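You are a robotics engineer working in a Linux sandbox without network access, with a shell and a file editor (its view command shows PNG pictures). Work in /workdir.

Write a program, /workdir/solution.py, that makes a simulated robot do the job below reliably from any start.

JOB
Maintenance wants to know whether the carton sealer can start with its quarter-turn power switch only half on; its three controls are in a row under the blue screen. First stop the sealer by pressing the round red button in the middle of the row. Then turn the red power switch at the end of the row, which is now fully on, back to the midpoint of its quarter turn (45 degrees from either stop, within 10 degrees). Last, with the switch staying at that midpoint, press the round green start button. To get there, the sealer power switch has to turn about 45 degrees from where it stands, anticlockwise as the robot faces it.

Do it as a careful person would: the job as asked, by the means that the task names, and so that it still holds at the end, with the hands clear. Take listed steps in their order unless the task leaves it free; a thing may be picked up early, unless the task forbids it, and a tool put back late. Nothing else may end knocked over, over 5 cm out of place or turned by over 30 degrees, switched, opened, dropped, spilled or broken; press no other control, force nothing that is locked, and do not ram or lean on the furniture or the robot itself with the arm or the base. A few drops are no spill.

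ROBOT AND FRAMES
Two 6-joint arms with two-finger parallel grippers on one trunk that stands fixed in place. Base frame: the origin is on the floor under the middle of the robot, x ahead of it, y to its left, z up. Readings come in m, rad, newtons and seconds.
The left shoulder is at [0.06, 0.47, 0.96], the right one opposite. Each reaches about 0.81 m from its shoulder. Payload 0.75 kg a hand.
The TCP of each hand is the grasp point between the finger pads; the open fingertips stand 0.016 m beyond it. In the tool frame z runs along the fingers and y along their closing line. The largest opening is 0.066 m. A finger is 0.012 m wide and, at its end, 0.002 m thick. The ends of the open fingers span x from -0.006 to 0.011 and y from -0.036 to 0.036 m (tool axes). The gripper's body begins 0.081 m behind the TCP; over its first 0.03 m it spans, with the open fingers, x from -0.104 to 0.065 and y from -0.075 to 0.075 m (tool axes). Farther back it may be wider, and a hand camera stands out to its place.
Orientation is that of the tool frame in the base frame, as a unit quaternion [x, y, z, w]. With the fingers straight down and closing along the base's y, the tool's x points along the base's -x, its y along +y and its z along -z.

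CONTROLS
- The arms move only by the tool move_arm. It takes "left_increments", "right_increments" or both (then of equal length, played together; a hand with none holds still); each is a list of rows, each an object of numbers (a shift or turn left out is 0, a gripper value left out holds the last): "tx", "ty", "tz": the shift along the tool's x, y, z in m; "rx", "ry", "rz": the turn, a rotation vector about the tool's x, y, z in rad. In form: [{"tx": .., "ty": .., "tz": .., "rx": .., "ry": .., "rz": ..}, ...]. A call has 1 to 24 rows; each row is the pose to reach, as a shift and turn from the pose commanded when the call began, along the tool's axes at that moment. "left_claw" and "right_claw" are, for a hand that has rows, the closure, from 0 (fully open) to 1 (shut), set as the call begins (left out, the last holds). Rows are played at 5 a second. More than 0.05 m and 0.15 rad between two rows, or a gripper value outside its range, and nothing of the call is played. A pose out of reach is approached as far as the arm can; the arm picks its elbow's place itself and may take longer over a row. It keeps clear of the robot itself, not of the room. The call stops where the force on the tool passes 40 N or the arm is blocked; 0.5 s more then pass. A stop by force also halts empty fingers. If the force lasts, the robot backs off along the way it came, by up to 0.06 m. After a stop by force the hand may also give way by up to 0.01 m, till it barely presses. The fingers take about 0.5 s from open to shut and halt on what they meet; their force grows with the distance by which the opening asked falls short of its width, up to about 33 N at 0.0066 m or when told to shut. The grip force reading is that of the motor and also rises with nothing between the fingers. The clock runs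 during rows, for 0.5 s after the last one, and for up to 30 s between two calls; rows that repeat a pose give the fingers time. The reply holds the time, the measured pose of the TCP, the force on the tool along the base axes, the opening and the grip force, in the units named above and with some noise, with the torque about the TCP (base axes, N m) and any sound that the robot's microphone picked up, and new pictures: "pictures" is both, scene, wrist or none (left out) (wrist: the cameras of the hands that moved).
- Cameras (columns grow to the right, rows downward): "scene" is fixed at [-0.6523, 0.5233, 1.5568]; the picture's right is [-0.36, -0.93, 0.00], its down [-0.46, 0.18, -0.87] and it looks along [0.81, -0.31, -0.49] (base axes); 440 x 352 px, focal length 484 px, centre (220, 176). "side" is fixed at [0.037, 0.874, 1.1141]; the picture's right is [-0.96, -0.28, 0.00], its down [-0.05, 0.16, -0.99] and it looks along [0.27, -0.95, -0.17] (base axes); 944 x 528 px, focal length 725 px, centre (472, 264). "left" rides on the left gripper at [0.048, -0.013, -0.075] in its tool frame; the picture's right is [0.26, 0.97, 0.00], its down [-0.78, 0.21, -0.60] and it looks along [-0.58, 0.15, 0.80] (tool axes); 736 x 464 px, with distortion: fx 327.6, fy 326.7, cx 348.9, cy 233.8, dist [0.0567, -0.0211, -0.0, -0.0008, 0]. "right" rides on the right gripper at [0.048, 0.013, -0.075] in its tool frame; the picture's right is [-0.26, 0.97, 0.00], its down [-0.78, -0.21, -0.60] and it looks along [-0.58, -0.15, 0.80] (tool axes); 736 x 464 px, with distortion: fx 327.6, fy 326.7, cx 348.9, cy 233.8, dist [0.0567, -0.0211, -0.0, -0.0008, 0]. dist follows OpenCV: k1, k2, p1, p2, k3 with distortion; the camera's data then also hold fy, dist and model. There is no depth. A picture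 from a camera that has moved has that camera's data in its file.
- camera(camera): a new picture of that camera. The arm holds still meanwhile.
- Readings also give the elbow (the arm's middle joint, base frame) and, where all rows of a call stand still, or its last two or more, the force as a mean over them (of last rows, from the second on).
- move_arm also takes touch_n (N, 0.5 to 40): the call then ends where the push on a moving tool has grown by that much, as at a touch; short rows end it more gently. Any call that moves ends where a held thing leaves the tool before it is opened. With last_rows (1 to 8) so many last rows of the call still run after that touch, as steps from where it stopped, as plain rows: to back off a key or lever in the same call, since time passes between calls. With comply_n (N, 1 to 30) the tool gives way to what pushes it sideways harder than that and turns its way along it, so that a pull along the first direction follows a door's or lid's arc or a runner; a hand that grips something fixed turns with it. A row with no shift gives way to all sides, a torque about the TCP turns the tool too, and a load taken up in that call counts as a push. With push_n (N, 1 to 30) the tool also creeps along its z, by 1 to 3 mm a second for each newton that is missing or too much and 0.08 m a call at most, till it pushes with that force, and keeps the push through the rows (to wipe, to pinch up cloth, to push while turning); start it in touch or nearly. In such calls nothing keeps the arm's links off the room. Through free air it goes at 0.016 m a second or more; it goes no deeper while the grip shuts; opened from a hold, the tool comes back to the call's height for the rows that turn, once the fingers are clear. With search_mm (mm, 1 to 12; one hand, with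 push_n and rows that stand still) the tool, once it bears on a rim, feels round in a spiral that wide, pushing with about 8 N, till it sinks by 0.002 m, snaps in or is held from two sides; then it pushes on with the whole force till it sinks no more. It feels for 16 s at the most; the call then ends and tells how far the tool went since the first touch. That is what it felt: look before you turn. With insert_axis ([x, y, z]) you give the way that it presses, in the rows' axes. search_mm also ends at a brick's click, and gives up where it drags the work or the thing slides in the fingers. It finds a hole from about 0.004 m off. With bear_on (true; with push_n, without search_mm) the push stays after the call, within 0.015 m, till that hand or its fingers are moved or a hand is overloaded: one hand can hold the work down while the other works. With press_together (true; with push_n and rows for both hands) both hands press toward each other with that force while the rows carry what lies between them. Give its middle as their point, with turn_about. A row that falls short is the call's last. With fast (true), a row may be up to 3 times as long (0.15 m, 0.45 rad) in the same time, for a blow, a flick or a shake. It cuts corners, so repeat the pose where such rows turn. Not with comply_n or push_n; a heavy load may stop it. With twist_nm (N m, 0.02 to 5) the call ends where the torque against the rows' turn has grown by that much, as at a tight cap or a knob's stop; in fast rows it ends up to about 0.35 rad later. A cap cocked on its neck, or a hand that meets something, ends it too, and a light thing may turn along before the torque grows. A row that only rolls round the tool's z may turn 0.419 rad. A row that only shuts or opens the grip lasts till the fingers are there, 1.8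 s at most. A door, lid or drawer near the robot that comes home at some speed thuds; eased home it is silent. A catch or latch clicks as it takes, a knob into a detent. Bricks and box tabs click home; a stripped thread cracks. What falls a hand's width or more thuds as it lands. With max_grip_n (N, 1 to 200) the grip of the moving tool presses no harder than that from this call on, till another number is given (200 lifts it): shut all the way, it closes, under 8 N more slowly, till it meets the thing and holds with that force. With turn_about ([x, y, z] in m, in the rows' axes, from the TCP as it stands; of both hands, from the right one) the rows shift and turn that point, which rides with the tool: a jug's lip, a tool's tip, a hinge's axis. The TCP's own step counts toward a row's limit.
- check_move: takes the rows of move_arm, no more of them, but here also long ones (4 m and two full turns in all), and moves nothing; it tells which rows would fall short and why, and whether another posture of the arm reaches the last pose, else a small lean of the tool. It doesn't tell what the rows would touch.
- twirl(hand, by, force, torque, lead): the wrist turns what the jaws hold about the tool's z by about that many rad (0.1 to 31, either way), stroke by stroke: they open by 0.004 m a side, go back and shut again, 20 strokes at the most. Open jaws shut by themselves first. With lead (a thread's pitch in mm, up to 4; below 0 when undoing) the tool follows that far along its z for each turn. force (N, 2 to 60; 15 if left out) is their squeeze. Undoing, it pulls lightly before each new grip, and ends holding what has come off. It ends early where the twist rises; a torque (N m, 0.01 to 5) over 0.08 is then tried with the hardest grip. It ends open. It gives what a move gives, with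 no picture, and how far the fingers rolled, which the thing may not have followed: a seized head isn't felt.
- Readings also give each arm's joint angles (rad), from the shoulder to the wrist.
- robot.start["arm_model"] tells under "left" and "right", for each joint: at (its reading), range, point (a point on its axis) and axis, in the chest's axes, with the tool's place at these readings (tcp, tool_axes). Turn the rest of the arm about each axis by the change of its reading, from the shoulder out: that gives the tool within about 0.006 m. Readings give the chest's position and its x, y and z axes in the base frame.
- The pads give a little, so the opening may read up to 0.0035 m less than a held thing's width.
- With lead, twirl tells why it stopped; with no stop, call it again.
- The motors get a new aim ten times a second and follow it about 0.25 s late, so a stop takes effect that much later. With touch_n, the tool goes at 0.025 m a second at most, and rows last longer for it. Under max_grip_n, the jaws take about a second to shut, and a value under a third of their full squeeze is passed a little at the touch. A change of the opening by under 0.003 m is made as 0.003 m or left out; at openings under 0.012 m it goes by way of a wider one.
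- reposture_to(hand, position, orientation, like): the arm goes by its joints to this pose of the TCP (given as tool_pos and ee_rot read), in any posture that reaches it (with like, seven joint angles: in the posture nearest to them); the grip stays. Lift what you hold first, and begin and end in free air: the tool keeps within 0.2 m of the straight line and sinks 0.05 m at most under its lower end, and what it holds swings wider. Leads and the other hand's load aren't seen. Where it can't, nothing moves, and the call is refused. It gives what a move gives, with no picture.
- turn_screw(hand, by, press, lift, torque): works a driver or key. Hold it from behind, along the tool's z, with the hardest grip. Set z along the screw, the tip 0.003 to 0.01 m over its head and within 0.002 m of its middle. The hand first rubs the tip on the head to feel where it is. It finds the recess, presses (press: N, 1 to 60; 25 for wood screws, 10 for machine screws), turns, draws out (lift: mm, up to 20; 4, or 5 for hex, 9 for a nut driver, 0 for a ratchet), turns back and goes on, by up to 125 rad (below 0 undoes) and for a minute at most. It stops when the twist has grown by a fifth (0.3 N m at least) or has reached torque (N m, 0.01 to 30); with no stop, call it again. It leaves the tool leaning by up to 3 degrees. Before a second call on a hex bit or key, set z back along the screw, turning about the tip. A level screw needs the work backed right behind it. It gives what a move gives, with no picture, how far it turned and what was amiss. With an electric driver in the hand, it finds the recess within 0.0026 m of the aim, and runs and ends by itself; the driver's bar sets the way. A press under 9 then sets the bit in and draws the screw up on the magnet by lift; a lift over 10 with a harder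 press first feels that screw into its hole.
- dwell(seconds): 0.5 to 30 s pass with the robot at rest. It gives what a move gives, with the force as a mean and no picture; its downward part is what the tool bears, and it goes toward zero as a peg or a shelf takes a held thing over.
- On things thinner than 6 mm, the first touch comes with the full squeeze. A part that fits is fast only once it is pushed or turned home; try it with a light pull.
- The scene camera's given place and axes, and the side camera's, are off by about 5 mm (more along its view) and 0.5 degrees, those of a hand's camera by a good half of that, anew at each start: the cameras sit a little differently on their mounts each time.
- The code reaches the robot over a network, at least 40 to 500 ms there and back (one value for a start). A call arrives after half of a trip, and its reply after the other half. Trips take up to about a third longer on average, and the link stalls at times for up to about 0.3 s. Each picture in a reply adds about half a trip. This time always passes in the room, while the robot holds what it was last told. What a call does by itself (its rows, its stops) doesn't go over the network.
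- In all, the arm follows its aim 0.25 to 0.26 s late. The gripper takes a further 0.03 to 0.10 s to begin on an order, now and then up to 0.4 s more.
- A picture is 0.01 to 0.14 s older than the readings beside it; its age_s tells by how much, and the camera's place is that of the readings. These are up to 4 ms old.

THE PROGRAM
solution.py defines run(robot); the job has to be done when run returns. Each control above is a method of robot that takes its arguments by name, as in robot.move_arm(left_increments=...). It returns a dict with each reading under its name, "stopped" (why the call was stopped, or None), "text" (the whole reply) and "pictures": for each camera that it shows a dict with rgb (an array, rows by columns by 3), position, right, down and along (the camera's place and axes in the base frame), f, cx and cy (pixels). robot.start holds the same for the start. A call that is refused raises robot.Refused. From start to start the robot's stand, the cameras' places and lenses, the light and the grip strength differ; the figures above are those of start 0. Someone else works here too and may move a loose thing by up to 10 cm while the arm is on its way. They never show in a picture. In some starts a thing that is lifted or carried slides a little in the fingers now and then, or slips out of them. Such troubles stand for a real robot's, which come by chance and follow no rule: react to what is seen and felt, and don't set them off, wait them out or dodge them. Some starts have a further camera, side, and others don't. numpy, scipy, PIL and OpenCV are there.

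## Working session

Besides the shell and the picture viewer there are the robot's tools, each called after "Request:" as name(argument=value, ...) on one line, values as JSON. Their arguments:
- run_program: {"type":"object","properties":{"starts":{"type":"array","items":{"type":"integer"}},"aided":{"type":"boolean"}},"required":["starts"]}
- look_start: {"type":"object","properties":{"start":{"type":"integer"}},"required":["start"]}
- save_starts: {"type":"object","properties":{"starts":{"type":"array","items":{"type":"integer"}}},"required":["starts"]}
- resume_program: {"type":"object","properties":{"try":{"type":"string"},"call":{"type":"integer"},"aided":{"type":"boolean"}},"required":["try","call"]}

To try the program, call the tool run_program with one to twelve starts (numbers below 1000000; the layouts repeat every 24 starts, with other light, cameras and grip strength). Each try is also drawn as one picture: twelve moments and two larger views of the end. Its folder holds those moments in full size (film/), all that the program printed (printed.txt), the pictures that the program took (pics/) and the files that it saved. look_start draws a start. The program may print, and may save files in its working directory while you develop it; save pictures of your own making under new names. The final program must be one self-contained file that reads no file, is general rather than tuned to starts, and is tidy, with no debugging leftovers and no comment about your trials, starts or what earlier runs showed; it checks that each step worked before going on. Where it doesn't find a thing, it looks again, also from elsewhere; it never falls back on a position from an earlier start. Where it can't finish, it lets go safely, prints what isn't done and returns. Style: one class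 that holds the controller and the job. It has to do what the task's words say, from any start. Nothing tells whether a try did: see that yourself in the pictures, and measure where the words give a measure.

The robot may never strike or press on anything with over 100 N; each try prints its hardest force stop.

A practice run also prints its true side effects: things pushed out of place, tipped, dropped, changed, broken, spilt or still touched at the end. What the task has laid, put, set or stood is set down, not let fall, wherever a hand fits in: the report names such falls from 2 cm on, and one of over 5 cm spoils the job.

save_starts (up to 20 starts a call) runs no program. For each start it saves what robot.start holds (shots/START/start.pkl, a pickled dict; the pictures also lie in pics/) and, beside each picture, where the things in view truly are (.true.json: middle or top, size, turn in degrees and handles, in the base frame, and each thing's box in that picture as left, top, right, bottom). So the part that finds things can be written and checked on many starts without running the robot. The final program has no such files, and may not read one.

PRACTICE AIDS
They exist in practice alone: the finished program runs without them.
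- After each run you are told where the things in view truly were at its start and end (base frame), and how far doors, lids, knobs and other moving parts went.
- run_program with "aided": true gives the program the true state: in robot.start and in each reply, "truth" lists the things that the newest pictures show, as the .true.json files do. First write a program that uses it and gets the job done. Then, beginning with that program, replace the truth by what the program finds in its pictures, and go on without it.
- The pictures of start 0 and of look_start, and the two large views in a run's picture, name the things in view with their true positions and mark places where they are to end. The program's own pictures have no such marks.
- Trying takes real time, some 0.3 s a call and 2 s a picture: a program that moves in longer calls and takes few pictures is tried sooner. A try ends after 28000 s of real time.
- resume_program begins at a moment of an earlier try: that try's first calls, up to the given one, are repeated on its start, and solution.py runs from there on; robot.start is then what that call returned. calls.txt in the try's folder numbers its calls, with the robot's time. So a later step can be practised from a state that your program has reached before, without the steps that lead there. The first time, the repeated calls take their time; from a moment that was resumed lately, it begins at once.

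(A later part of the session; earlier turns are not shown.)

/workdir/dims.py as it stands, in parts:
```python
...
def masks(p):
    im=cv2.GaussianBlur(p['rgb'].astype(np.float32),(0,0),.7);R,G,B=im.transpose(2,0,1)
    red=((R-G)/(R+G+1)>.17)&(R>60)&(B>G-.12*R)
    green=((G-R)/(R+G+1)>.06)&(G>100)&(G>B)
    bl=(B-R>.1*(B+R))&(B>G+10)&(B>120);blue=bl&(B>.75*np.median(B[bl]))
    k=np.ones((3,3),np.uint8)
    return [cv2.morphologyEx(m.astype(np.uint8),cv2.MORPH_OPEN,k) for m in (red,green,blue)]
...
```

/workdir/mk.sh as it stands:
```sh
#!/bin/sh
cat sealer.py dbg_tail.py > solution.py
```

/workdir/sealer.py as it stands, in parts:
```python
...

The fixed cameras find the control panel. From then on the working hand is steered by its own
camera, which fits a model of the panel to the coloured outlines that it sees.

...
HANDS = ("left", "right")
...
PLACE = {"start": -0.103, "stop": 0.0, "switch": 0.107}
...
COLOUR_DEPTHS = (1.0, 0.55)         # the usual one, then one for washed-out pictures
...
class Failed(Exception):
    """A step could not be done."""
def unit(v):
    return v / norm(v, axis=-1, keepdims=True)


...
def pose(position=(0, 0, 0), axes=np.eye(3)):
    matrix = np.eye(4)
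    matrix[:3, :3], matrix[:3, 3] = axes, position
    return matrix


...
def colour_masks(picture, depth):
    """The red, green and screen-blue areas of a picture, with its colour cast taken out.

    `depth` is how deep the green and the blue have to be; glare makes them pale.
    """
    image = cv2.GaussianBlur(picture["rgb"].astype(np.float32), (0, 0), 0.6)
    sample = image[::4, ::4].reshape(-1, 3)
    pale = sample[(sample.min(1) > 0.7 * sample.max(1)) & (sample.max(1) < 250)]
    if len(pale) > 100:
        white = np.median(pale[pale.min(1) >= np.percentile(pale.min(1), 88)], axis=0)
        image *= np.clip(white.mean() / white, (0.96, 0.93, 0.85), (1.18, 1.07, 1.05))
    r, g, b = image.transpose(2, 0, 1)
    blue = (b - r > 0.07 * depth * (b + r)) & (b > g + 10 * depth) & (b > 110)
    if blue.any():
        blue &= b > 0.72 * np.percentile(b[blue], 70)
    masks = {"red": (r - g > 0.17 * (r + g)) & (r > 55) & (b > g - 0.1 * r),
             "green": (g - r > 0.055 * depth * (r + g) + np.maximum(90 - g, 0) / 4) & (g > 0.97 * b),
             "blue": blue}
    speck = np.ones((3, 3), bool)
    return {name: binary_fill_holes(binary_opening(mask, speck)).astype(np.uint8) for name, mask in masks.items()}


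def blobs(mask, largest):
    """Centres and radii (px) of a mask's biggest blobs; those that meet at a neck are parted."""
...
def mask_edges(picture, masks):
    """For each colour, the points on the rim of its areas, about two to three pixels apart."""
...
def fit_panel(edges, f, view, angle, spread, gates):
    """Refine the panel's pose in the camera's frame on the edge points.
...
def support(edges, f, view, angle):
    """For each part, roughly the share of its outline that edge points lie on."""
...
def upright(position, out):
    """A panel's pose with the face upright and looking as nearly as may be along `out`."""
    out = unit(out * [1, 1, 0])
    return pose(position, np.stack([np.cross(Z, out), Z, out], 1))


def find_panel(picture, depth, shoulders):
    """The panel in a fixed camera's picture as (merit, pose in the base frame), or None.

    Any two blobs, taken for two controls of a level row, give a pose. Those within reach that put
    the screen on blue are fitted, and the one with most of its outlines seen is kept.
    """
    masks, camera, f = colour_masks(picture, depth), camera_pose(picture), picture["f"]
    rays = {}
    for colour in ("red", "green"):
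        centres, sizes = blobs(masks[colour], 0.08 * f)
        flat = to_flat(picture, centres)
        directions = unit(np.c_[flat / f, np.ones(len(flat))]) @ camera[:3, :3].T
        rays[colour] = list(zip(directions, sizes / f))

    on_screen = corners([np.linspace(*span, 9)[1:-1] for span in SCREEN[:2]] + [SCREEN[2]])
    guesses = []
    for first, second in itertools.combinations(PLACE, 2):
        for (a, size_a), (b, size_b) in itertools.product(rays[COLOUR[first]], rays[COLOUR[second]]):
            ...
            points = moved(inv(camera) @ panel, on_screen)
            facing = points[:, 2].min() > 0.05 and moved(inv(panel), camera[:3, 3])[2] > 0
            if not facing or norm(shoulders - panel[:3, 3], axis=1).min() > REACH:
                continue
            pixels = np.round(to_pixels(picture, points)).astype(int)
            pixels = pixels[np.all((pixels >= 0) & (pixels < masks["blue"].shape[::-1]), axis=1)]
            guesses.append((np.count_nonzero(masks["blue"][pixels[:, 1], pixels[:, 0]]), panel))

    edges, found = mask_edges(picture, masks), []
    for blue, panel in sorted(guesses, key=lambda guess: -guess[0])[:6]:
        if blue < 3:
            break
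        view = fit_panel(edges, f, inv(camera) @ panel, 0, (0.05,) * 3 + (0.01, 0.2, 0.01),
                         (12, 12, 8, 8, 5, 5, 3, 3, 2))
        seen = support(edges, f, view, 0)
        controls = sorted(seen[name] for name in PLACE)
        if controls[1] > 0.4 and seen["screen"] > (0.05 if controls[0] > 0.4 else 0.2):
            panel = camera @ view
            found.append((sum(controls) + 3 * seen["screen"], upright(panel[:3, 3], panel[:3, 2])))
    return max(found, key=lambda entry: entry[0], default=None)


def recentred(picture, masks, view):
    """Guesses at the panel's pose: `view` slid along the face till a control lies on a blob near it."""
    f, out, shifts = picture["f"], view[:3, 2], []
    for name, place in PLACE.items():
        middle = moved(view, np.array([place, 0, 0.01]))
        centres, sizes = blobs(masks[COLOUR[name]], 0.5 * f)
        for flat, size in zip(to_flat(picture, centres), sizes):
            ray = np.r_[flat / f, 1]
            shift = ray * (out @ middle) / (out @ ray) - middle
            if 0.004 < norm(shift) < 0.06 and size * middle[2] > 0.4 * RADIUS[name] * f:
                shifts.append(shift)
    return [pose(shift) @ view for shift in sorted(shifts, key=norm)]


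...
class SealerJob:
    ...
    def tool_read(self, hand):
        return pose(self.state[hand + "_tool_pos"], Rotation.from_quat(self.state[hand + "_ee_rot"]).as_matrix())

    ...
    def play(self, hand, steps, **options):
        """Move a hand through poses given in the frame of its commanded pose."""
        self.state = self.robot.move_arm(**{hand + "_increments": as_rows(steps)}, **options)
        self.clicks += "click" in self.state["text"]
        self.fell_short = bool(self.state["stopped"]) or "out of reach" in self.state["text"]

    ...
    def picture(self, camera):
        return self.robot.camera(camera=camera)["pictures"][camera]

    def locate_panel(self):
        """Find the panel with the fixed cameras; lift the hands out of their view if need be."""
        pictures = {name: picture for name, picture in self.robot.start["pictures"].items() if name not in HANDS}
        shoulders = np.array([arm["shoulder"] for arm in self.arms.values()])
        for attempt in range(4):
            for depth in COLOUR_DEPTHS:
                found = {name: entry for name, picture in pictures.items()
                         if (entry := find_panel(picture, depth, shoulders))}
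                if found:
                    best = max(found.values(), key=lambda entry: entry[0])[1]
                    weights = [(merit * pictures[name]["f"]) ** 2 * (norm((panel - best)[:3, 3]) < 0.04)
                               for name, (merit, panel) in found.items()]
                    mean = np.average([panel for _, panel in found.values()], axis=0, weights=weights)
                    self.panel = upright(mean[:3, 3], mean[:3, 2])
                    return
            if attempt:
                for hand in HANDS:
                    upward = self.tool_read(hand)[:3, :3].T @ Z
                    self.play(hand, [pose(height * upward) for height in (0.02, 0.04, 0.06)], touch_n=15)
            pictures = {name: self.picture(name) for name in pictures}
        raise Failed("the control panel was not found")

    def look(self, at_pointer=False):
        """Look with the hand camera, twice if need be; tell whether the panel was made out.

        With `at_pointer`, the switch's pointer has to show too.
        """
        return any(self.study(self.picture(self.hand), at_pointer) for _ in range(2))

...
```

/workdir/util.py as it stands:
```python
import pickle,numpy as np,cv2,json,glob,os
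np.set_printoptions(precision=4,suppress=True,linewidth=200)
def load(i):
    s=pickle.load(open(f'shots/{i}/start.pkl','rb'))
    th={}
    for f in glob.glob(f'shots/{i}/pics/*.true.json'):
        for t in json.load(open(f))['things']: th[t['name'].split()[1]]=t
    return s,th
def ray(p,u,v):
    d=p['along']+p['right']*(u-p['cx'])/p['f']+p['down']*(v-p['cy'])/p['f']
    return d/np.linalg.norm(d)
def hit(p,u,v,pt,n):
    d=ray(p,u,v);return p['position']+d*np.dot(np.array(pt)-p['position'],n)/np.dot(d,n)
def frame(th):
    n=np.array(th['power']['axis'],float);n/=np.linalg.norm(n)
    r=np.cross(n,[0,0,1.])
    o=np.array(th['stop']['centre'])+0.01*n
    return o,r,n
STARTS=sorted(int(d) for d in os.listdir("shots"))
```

View /workdir/z.png

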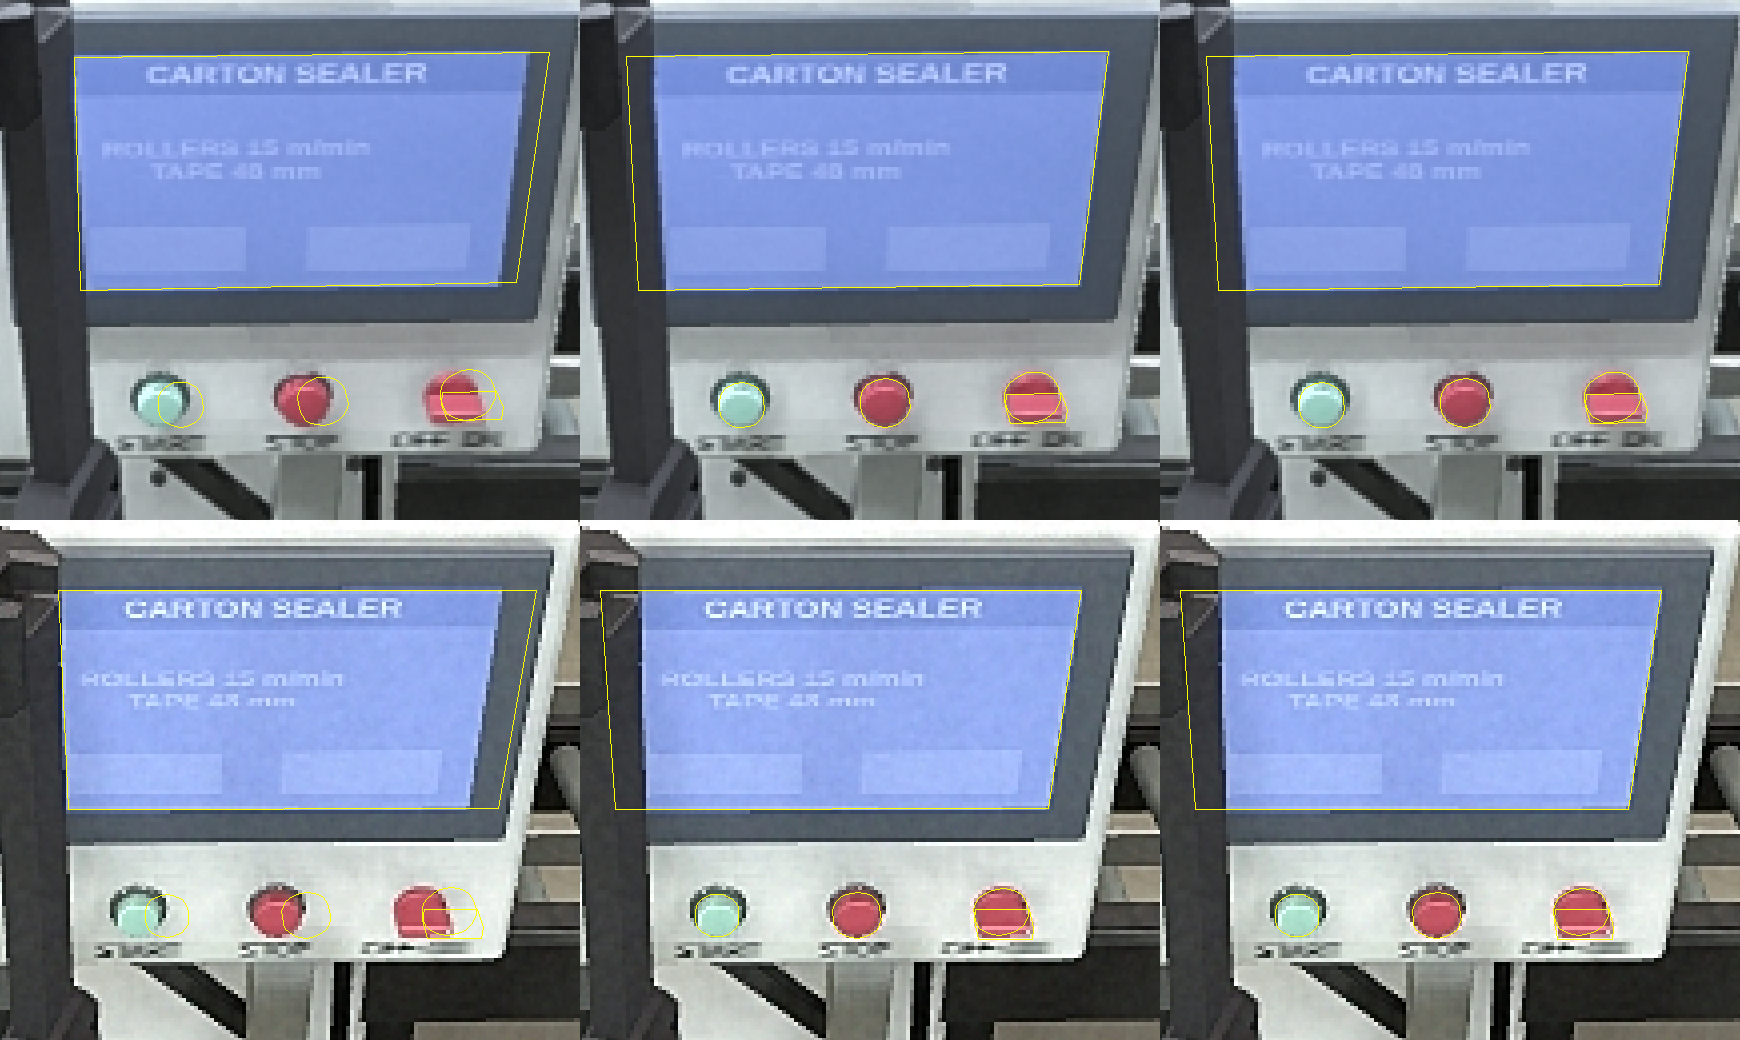

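View /workdir/z2.png

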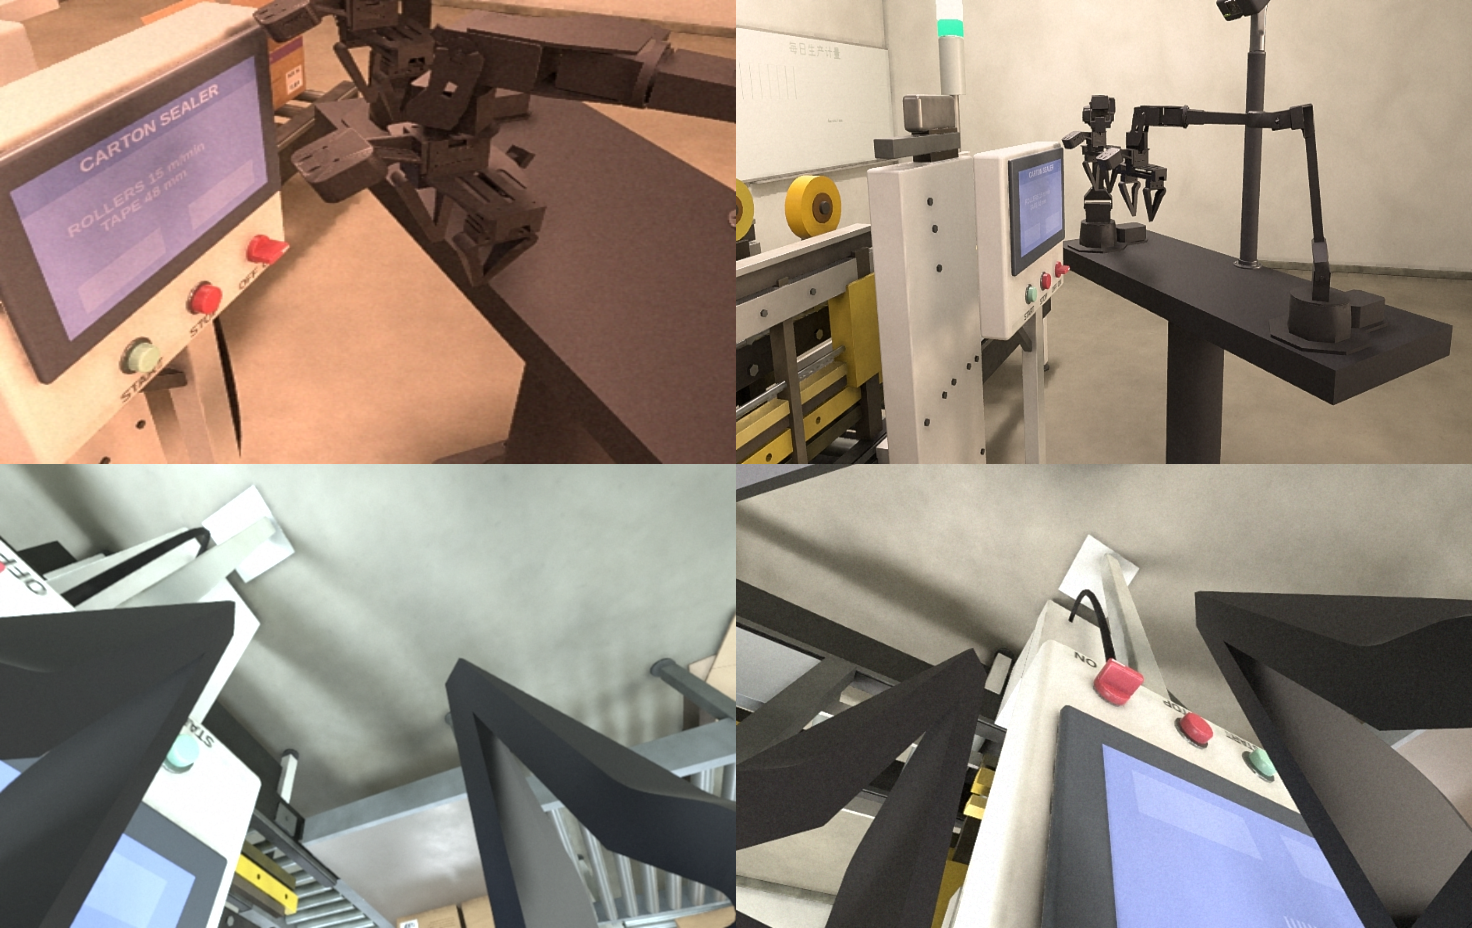

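```bash
cd /workdir; cat > t_cast.py <<'E'
from util import load,frame,STARTS
import numpy as np,cv2
rows=[]
for i in STARTS:
    s,th=load(i)
    for c,p in s['pictures'].items():
        a=p['rgb'][::4,::4].reshape(-1,3).astype(float)
        a=a[a.max(1)<250]
        w=np.median(a[a.min(1)>=np.percentile(a.min(1),88)],0)
        g=w.mean()/w
        rows.append((np.abs(np.log(g)).max(),i,c,g.round(2)))
rows.sort(key=lambda r:-r[0])
for r in rows[:14]:print(r)
for c in ('scene','side','left','right'):
    G=np.array([r[3] for r in rows if r[2]==c]);print(c,np.percentile(G,[0,1,5,50,95,99,100],axis=0).round(2).T.tolist())
t=[cv2.resize(load(r[1])[0]['pictures'][r[2]]['rgb'],(400,280)) for r in rows[:12]]
cv2.imwrite('z.png',np.vstack([np.hstack(t[k:k+4]) for k in (0,4,8)])[:,:,::-1])
E
python3 t_cast.py
```

```text
(np.float64(0.1992711151077278), 99, 'scene', array([0.85, 1.  , 1.22]))
(np.float64(0.16842676847513838), 175, 'left', array([1.13, 1.07, 0.84]))
(np.float64(0.16284042122213205), 124, 'left', array([1.16, 1.04, 0.85]))
(np.float64(0.15916825181923766), 193, 'left', array([1.16, 1.03, 0.85]))
(np.float64(0.15822400521489416), 18, 'right', array([1.17, 1.03, 0.85]))
(np.float64(0.15692076470107397), 114, 'right', array([1.13, 1.06, 0.85]))
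(np.float64(0.15415067982725816), 12, 'side', array([1.17, 0.97, 0.9 ]))
(np.float64(0.1511386293572666), 113, 'left', array([1.14, 1.04, 0.86]))
(np.float64(0.14784151063399367), 74, 'left', array([0.9 , 0.97, 1.16]))
(np.float64(0.1375297985912179), 193, 'right', array([0.91, 0.97, 1.15]))
(np.float64(0.13743719885351757), 31, 'left', array([0.9 , 0.98, 1.15]))
(np.float64(0.13645110272785732), 88, 'right', array([0.89, 0.99, 1.15]))
(np.float64(0.1362450984961189), 55, 'left', array([1.14, 1.03, 0.87]))
(np.float64(0.13415001312058875), 139, 'left', array([1.09, 1.06, 0.87]))
scene [[0.85, 0.92, 0.94, 0.99, 1.04, 1.08, 1.1], [0.96, 0.96, 0.97, 0.98, 1.01, 1.05, 1.1], [0.88, 0.92, 0.96, 1.03, 1.09, 1.11, 1.22]]
side [[0.91, 0.92, 0.95, 0.98, 1.03, 1.05, 1.17], [0.95, 0.96, 0.97, 0.98, 1.0, 1.01, 1.01], [0.9, 0.97, 0.98, 1.04, 1.08, 1.1, 1.11]]
left [[0.89, 0.9, 0.94, 0.98, 1.09, 1.14, 1.16], [0.96, 0.96, 0.97, 0.99, 1.04, 1.07, 1.07], [0.84, 0.85, 0.89, 1.04, 1.1, 1.13, 1.16]]
right [[0.89, 0.91, 0.93, 0.97, 1.03, 1.1, 1.17], [0.94, 0.96, 0.96, 0.98, 1.02, 1.03, 1.06], [0.85, 0.88, 0.96, 1.05, 1.11, 1.13, 1.15]]
```

View /workdir/z.png

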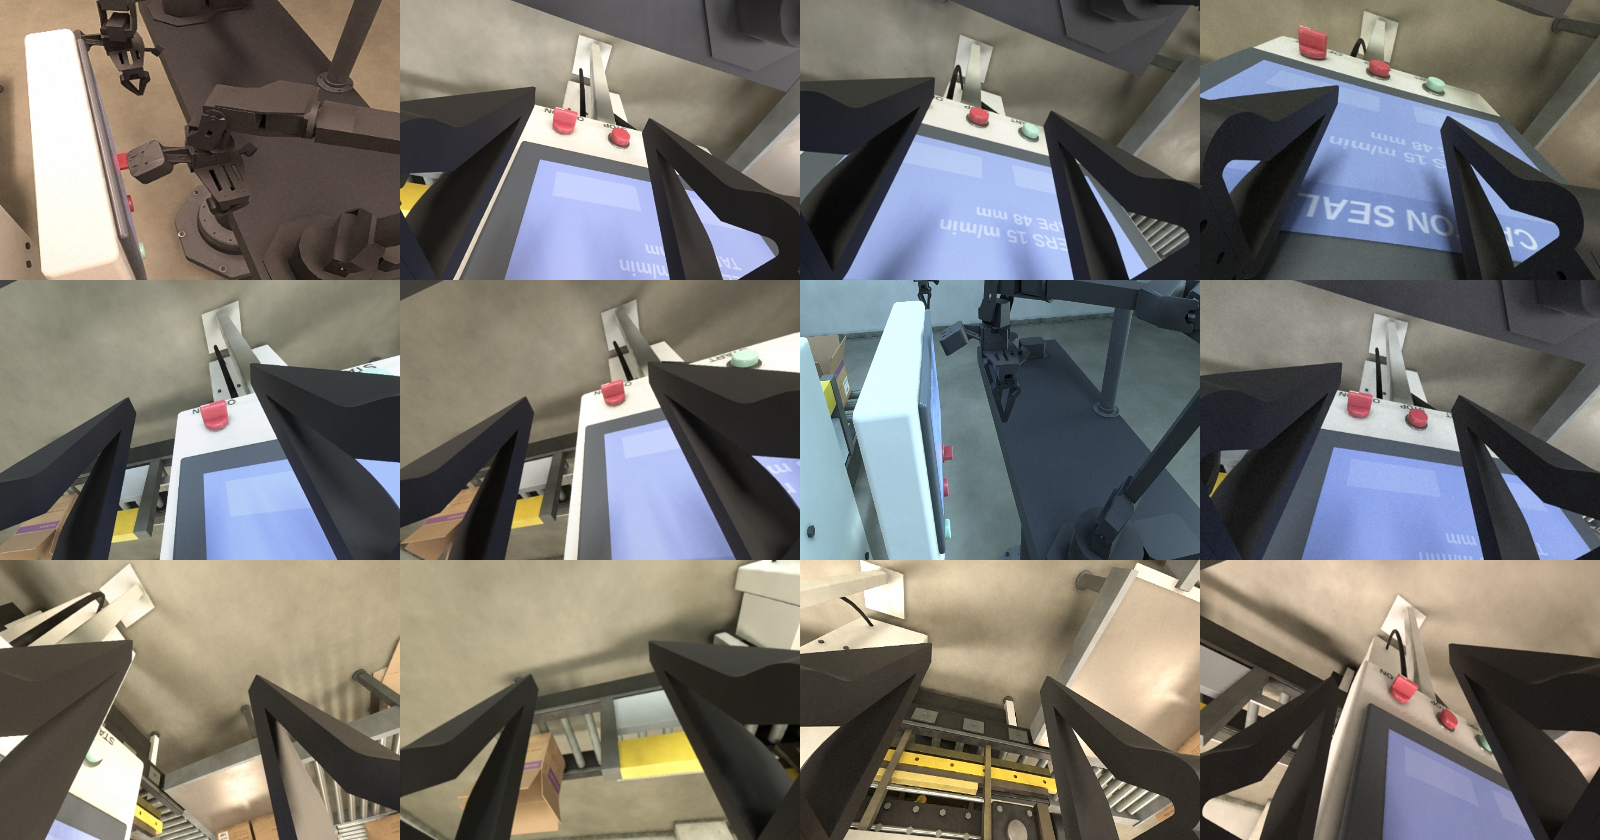

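```bash
cd /workdir; cat > t_cast.py <<'E'
from util import load,frame,STARTS
import numpy as np,cv2,glob
rows=[]
def stat(a):
    a=a[::4,::4].reshape(-1,3).astype(float)+1
    return np.median(a[:,0]/a[:,1]),np.median(a[:,2]/a[:,1])
for i in STARTS:
    s,th=load(i)
    for c,p in s['pictures'].items():
        rows.append((*stat(p['rgb']),i,c))
fs=[f for f in glob.glob('runs/*/*/pics/*.png')+glob.glob('runs/*/pics/*.png') if 'left' in f or 'right' in f][::12]
print(len(fs))
for f in fs: rows.append((*stat(cv2.imread(f)[:,:,::-1]),f,'run'))
for c in ('scene','side','left','right','run'):
    G=np.array([r[:2] for r in rows if r[3]==c]);print(c,np.percentile(G,[0,1,5,50,95,99,100],axis=0).round(2).T.tolist())
rows.sort()
for r in rows[:6]+rows[-10:]:print(np.round(r[:2],2),r[2:])
E
python3 t_cast.py
```

```text
238
scene [[0.88, 0.93, 0.95, 1.01, 1.08, 1.12, 1.39], [0.81, 0.88, 0.9, 0.96, 1.02, 1.06, 1.1]]
side [[0.82, 0.92, 0.95, 1.0, 1.05, 1.08, 1.14], [0.85, 0.87, 0.9, 0.95, 1.01, 1.02, 1.08]]
left [[0.92, 0.93, 0.95, 1.01, 1.07, 1.1, 1.14], [0.83, 0.84, 0.87, 0.94, 1.03, 1.08, 1.13]]
right [[0.89, 0.93, 0.96, 1.01, 1.07, 1.09, 1.11], [0.82, 0.84, 0.86, 0.91, 0.98, 1.0, 1.02]]
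run [[0.93, 0.93, 0.94, 0.99, 1.05, 1.09, 1.11], [0.84, 0.85, 0.87, 0.95, 1.0, 1.04, 1.05]]Traceback (most recent call last):
  File "/workdir/t_cast.py", line 16, in <module>
    rows.sort()
    ~~~~~~~~~^^
TypeError: '<' not supported between instances of 'str' and 'int'
```

```bash
cd /workdir; python3 - <<'E'
s=open('sealer.py').read()
old='''    image = cv2.GaussianBlur(picture["rgb"].astype(np.float32), (0, 0), 0.6)
    sample = image[::4, ::4].reshape(-1, 3)
'''
new='''    image = cv2.GaussianBlur(picture["rgb"].astype(np.float32), (0, 0), 0.6)
    warmth = np.median((image[::4, ::4, 0] + 1) / (image[::4, ::4, 1] + 1))
    image[..., 0] *= np.clip(warmth, 0.88, 1.12) / warmth
    sample = image[::4, ::4].reshape(-1, 3)
'''
assert old in s; s=s.replace(old,new)
old=s[s.index('    edges, found = mask_edges(picture, masks), []'):s.index('def recentred')]
new='''    edges, found = mask_edges(picture, masks), []
    likely = [panel for blue, panel in sorted(guesses, key=lambda guess: -guess[0])[:6] if blue >= 3]
    for panel, gates in itertools.product(likely, ((12, 12, 8, 8, 5, 5, 3, 3, 2), (4, 4, 3, 3, 2))):
        view = fit_panel(edges, f, inv(camera) @ panel, 0, (0.05,) * 3 + (0.01, 0.2, 0.01), gates)
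        seen = support(edges, f, view, 0)
        controls = sorted(seen[name] for name in PLACE)
        squareness = -unit(view[:3, 3]) @ view[:3, 2]
        if controls[1] > 0.4 and seen["screen"] > (0.05 if controls[0] > 0.4 else 0.2) and squareness > 0.035:
            panel = camera @ view
            merit = (sum(controls) + 3 * seen["screen"]) * min(1, 0.3 + 4 * squareness)
            found.append((merit, upright(panel[:3, 3], panel[:3, 2])))
    return max(found, key=lambda entry: entry[0], default=None)


'''
s=s.replace(old,new)
old='''    """The panel in a fixed camera's picture as (merit, pose in the base frame), or None.

    Any two blobs, taken for two controls of a level row, give a pose. Those within reach that put
    the screen on blue are fitted, and the one with most of its outlines seen is kept.
    """'''
new='''    """The panel, wherever it is in a picture, as (merit, pose in the base frame), or None.

    Any two blobs, taken for two controls of a level row, give a pose. Those within reach that put
    the screen on blue are fitted, and the one with most of its outlines seen is kept. A view along
    the face tells little about the distance, so it counts for less or not at all.
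    """'''
assert old in s; s=s.replace(old,new)
s=s.replace("blobs(masks[colour], 0.08 * f)","blobs(masks[colour], 0.12 * f)")
open('sealer.py','w').write(s)
E
cat > t_loc.py <<'E'
from util import load,frame,STARTS
import sealer as S,numpy as np,pickle,time,os
from multiprocessing import Pool
def one(i):
    rows=[]
    s,th=load(i);o,r,n=frame(th)
    for c,p in s['pictures'].items():
        cos=float(-n@S.unit(p['position']-o))
        for d in (1,.55):
            t=time.process_time()
            e=S.find_panel(p,d,np.array([[.06,.47,.96],[.06,-.47,.96]]))
            rows.append((i,c,d,cos,None if e is None else (e[0],(e[1][:3,3]-o)*1000,np.degrees(np.arctan2(np.cross(-n,e[1][:3,2])[2],-n@e[1][:3,2]))),time.process_time()-t,p['f']))
    return rows
if __name__=='__main__':
    print(os.cpu_count())
    rows=sum(Pool(min(4,os.cpu_count())).map(one,STARTS),[])
    pickle.dump(rows,open('loc.pkl','wb'))
E
time OMP_NUM_THREADS=1 OPENBLAS_NUM_THREADS=1 timeout 570 python3 t_loc.py
```

```text
2
real	2m33.846s
user	4m57.338s
sys	0m1.646s
```

```bash
cd /workdir; cat > t_loc2.py <<'E'
import pickle,numpy as np
np.set_printoptions(precision=1,suppress=True,linewidth=200)
rows=pickle.load(open('loc.pkl','rb'))
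for c in ('scene','side','left','right'):
    for d in (1,.55):
        R=[r for r in rows if r[1]==c and r[2]==d];F=[r for r in R if r[4]]
        e=np.array([np.linalg.norm(r[4][1]) for r in F]);y=np.array([abs(r[4][2]) for r in F])
        print(c,d,len(F),'/',len(R),'err',np.percentile(e,[50,90,99,100]),'yaw',np.percentile(y,[50,90,99,100]),'t',round(max(r[5] for r in R),1))
        if c in('scene','side'):print('   none:',[(r[0],round(r[3],2)) for r in R if not r[4]])
        print('   bad:',[(r[0],round(r[3],2),round(float(r[4][0]),1),int(np.linalg.norm(r[4][1])),int(r[4][2])) for r in F if np.linalg.norm(r[4][1])>32 or abs(r[4][2])>7])
E
python3 t_loc2.py
```

```text
scene 1 196 / 199 err [ 9.4 15.6 27.  57.6] yaw [0.3 1.  2.2 2.2] t 0.4
   none: [(53, 0.53), (99, 0.03), (178, 0.02)]
   bad: [(169, 0.1, 2.8, 57, 0), (184, 0.06, 1.8, 32, 0)]
scene 0.55 197 / 199 err [ 9.6 17.3 41.2 85.7] yaw [0.4 1.2 2.8 3.8] t 0.4
   none: [(99, 0.03), (178, 0.02)]
   bad: [(65, 0.68, 3.6, 85, 0), (78, 0.16, 5.1, 63, 0), (106, 0.69, 5.1, 40, 0)]
side 1 195 / 199 err [ 6.2 10.9 16.6 29.7] yaw [0.2 1.  1.9 3.2] t 0.5
   none: [(105, 0.03), (128, 0.01), (162, 0.03), (454790, 0.04)]
   bad: []
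side 0.55 196 / 199 err [ 6.6 11.4 19.9 35.7] yaw [0.3 1.2 2.3 5. ] t 0.5
   none: [(128, 0.01), (195, 0.04), (454790, 0.04)]
   bad: [(153, 0.95, 3.7, 35, 0)]
left 1 55 / 199 err [13.4 24.6 31.2 32.5] yaw [1.4 4.4 6.7 7.4] t 0.3
   bad: [(72, 0.58, 2.3, 20, 7), (120, 0.54, 1.9, 32, 4)]
left 0.55 58 / 199 err [ 12.8  25.8  70.1 121. ] yaw [ 1.2  3.6 12.  19.8] t 0.5
   bad: [(159, 0.37, 2.4, 120, -19)]
right 1 47 / 199 err [13.7 23.3 29.1 32. ] yaw [1.7 4.7 6.3 6.3] t 0.3
   bad: [(68, 0.36, 4.1, 32, -3)]
right 0.55 46 / 199 err [14.5 23.1 27.5 27.6] yaw [2.  5.2 6.5 6.6] t 0.4
   bad: []
```

```bash
cd /workdir; cat > t_loc3.py <<'E'
import pickle,numpy as np
np.set_printoptions(precision=1,suppress=True,linewidth=200)
rows=pickle.load(open('loc.pkl','rb'))
starts=sorted({r[0] for r in rows})
def A(R):
    for d in (1,.55):
        F=[r for r in R if r[2]==d and r[4] and r[1] in('scene','side')]
        if F:
            b=max(F,key=lambda r:r[4][0])
            w=[(r[4][0]*r[6])**2*(np.linalg.norm(r[4][1]-b[4][1])<40) for r in F]
            return np.average([np.r_[r[4][1],r[4][2]] for r in F],0,w)
def B(R,hand=.5,power=1):
    F=[r for r in R if r[4]]
    if not F:return None
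    w=np.array([(r[4][0]*r[6]*r[2]**power*(hand if r[1] in('left','right') else 1))**2 for r in F])
    P=np.array([np.r_[r[4][1],r[4][2]] for r in F])
    near=np.linalg.norm(P[:,None,:3]-P[None,:,:3],axis=2)<30
    return np.average(P,0,w*near[np.argmax(near@w)])
for name,cams in (('all',('scene','side','left','right')),('noside',('scene','left','right')),('noscene',('side','left','right'))):
    for fn,f in (('A',A),('B',B),('B1',lambda R:B(R,1)),('B.7',lambda R:B(R,.7,.5))):
        out={i:f([r for r in rows if r[0]==i and r[1] in cams]) for i in starts}
        e=np.array([np.linalg.norm(v[:3]) for v in out.values() if v is not None]);y=np.array([abs(v[3]) for v in out.values() if v is not None])
        print(name,fn,'none',[i for i,v in out.items() if v is None],np.percentile(e,[50,90,99,100]),np.percentile(y,[50,90,99,100]),[(i,int(np.linalg.norm(v[:3]))) for i,v in out.items() if v is not None and np.linalg.norm(v[:3])>22])
E
python3 t_loc3.py
```

```text
all A none [] [ 5.4  9.4 14.  28.2] [0.2 0.8 1.5 3. ] [(153, 28)]
all B none [] [ 5.4  9.4 13.2 27.8] [0.2 0.8 1.4 3.4] [(153, 27)]
all B1 none [] [ 5.2  9.1 13.  27.8] [0.2 0.8 1.4 3.4] [(153, 27)]
all B.7 none [] [ 5.4  9.2 13.  27.5] [0.2 0.8 1.4 3.5] [(153, 27)]
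noside A none [99, 178] [ 9.5 15.9 32.  57.6] [0.3 1.1 2.2 3.8] [(53, 31), (66, 25), (111, 26), (169, 57), (184, 32)]
noside B none [99, 178] [ 9.2 15.1 26.3 57.6] [0.4 1.1 2.3 3.8] [(53, 31), (125, 22), (142, 22), (169, 57), (184, 26)]
noside B1 none [99, 178] [ 8.6 14.8 26.3 57.6] [0.4 1.2 2.4 3.8] [(53, 31), (125, 22), (142, 22), (169, 57), (184, 26)]
noside B.7 none [99, 178] [ 8.9 14.8 23.6 57.6] [0.4 1.  2.4 3.8] [(53, 31), (125, 22), (142, 22), (169, 57), (184, 23)]
noscene A none [128, 454790] [ 6.2 11.  17.5 29.7] [0.2 1.1 2.  3.2] [(105, 23), (153, 29)]
noscene B none [454790] [ 6.2 10.9 17.9 29.7] [0.3 1.  2.4 5.5] [(153, 29)]
noscene B1 none [454790] [ 6.  10.2 17.1 29.7] [0.3 1.  2.  5.5] [(153, 29)]
noscene B.7 none [454790] [ 6.2 10.4 18.2 29.7] [0.3 1.  2.3 5.5] [(153, 29)]
```

```bash
cd /workdir; python3 - <<'E'
s=open('sealer.py').read()
old=s[s.index('    def locate_panel(self):'):s.index('    def look(self, at_pointer=False):')]
new='''    def locate_panel(self):
        """Find the panel where most cameras agree; if none shows it, lift the hands and look again."""
        pictures = self.robot.start["pictures"]
        shoulders = np.array([arm["shoulder"] for arm in self.arms.values()])
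        for attempt in range(5):
            found = [(depth * (entry[0] * picture["f"] * (0.7 if name in HANDS else 1)) ** 2, entry[1])
                     for (name, picture), depth in itertools.product(pictures.items(), COLOUR_DEPTHS)
                     if (entry := find_panel(picture, depth, shoulders))]
            if found:
                weights, panels = map(np.array, zip(*found))
                agree = norm(panels[:, None, :3, 3] - panels[None, :, :3, 3], axis=2) < 0.03
                mean = np.average(panels, axis=0, weights=weights * agree[np.argmax(agree @ weights)])
                self.panel = upright(mean[:3, 3], mean[:3, 2])
                return
            if attempt:
                for hand in HANDS:
                    upward = self.tool_read(hand)[:3, :3].T @ Z
                    self.play(hand, [pose(height * upward) for height in (0.02, 0.04, 0.06)], touch_n=15)
            pictures = {name: self.picture(name) for name in pictures}
        raise Failed("the control panel was not found")

'''
s=s.replace(old,new)
s=s.replace('''The fixed cameras find the control panel. From then on the working hand is steered by its own
camera, which fits a model of the panel to the coloured outlines that it sees.''','''All cameras together find the control panel. From then on the working hand is steered by its own
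camera, which fits a model of the panel to the coloured outlines that it sees.''')
open('sealer.py','w').write(s)
E
cat dbg_noside.py; cat dbg_tail.py | head -60; python3 - <<'E'
import sys; sys.path.insert(0,'/workdir')
import os; os.chdir('/workdir')
from util import load
import cv2,numpy as np
t=[]
for i in (99,178,169):
    s,th=load(i)
    t.append(np.hstack([cv2.resize(s['pictures'][k]['rgb'],(500,330)) for k in ('scene','left','right')]))
cv2.imwrite('z.png',np.vstack(t)[:,:,::-1])
E
```

```text
def run(robot):
    robot.start["pictures"].pop("side", None)
    job, inner = Debug(robot), robot.reposture_to

    def logged(**k):
        print("   leg", k["hand"], np.degrees(job.joints(k["hand"])), "->", np.degrees(np.array(k["like"])[JOINTS]), np.array(k["position"]) * 1000)
        return inner(**k)
    robot.reposture_to = logged
    job.run()


np.set_printoptions(precision=1, suppress=True, linewidth=220)
_track, LAST = track_panel, {}


def track_panel(*args):
    view, pointer, seen = _track(*args)
    LAST["seen"] = dict(seen, pointer=pointer is not None)
    return view, pointer, seen


class Debug(SealerJob):
    def where(self):
        t = self.tool_now()
        z = t[:3, 2]
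        return "tip %s p%.1f y%.1f r%.1f" % (moved(t, TIP) * 1000, np.degrees(np.arcsin(-z[1])),
                                           np.degrees(np.arctan2(-z[0], -z[2])), np.degrees(np.arctan2(-t[1, 1], -t[0, 1])))

    def force(self):
        return "F %s" % (self.panel[:3, :3].T @ self.state[self.hand + "_contact_force"])

    def look(self, at_pointer=False):
        ok = super().look(at_pointer)
        print("   look%s %s t=%.1f" % ("N" if self.near_panel else " ", "ok" if ok else "NONE", self.state["clock"]), self.where(),
              "off", self.offset * 1000, "skew", np.degrees(rotvec(self.skew)), "ang %.1f" % np.degrees(self.angle),
              " ".join("%.2f" % v for v in LAST["seen"].values()), "" if self.mount is not None else "NOMOUNT")
        return ok

    def play(self, hand, steps, **options):
        super().play(hand, steps, **options)
        s = self.state
        notes = [l for l in s["text"].splitlines() if any(w in l for w in ("heard", "short", "reach"))]
        if hand != self.hand:
            print("  play", hand, s["stopped"], notes)
            return
        print("  play %2d" % len(steps), steps[-1][:3, 3] * 1000, np.degrees(rotvec(steps[-1][:3, :3])), "->", self.where(), self.force(),
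              "gap %.1f" % (1000 * s[hand + "_finger_gap"]), "STOPPED " + str(s["stopped"]) if s["stopped"] else "", notes or "")

    def move_to(self, tool, speed=0.015, in_free_air=True):
        print(" move_to", moved(tool, TIP) * 1000, "lead", np.degrees(self.lead[0]), np.degrees(self.lead[1]))
        super().move_to(tool, speed, in_free_air)

    def swing(self, hand, goal):
        print("swing", hand, np.degrees(goal))
        ok = super().swing(hand, goal)
        print("   reached", ok, np.degrees(self.joints(hand) - goal), "t=%.1f" % self.state["clock"])
        return ok

    def get_ready(self):
        super().get_ready()
        print("panel", self.panel[:3, 3] * 1000, self.panel[:3, 2] * 100, self.hand, self.wrist,
              [(round(np.degrees(np.arcsin(-t[1, 2]))), round(np.degrees(np.arctan2(-t[0, 2], -t[2, 2])))) for t in self.work.values()])


def run(robot):
    Debug(robot).run()
```

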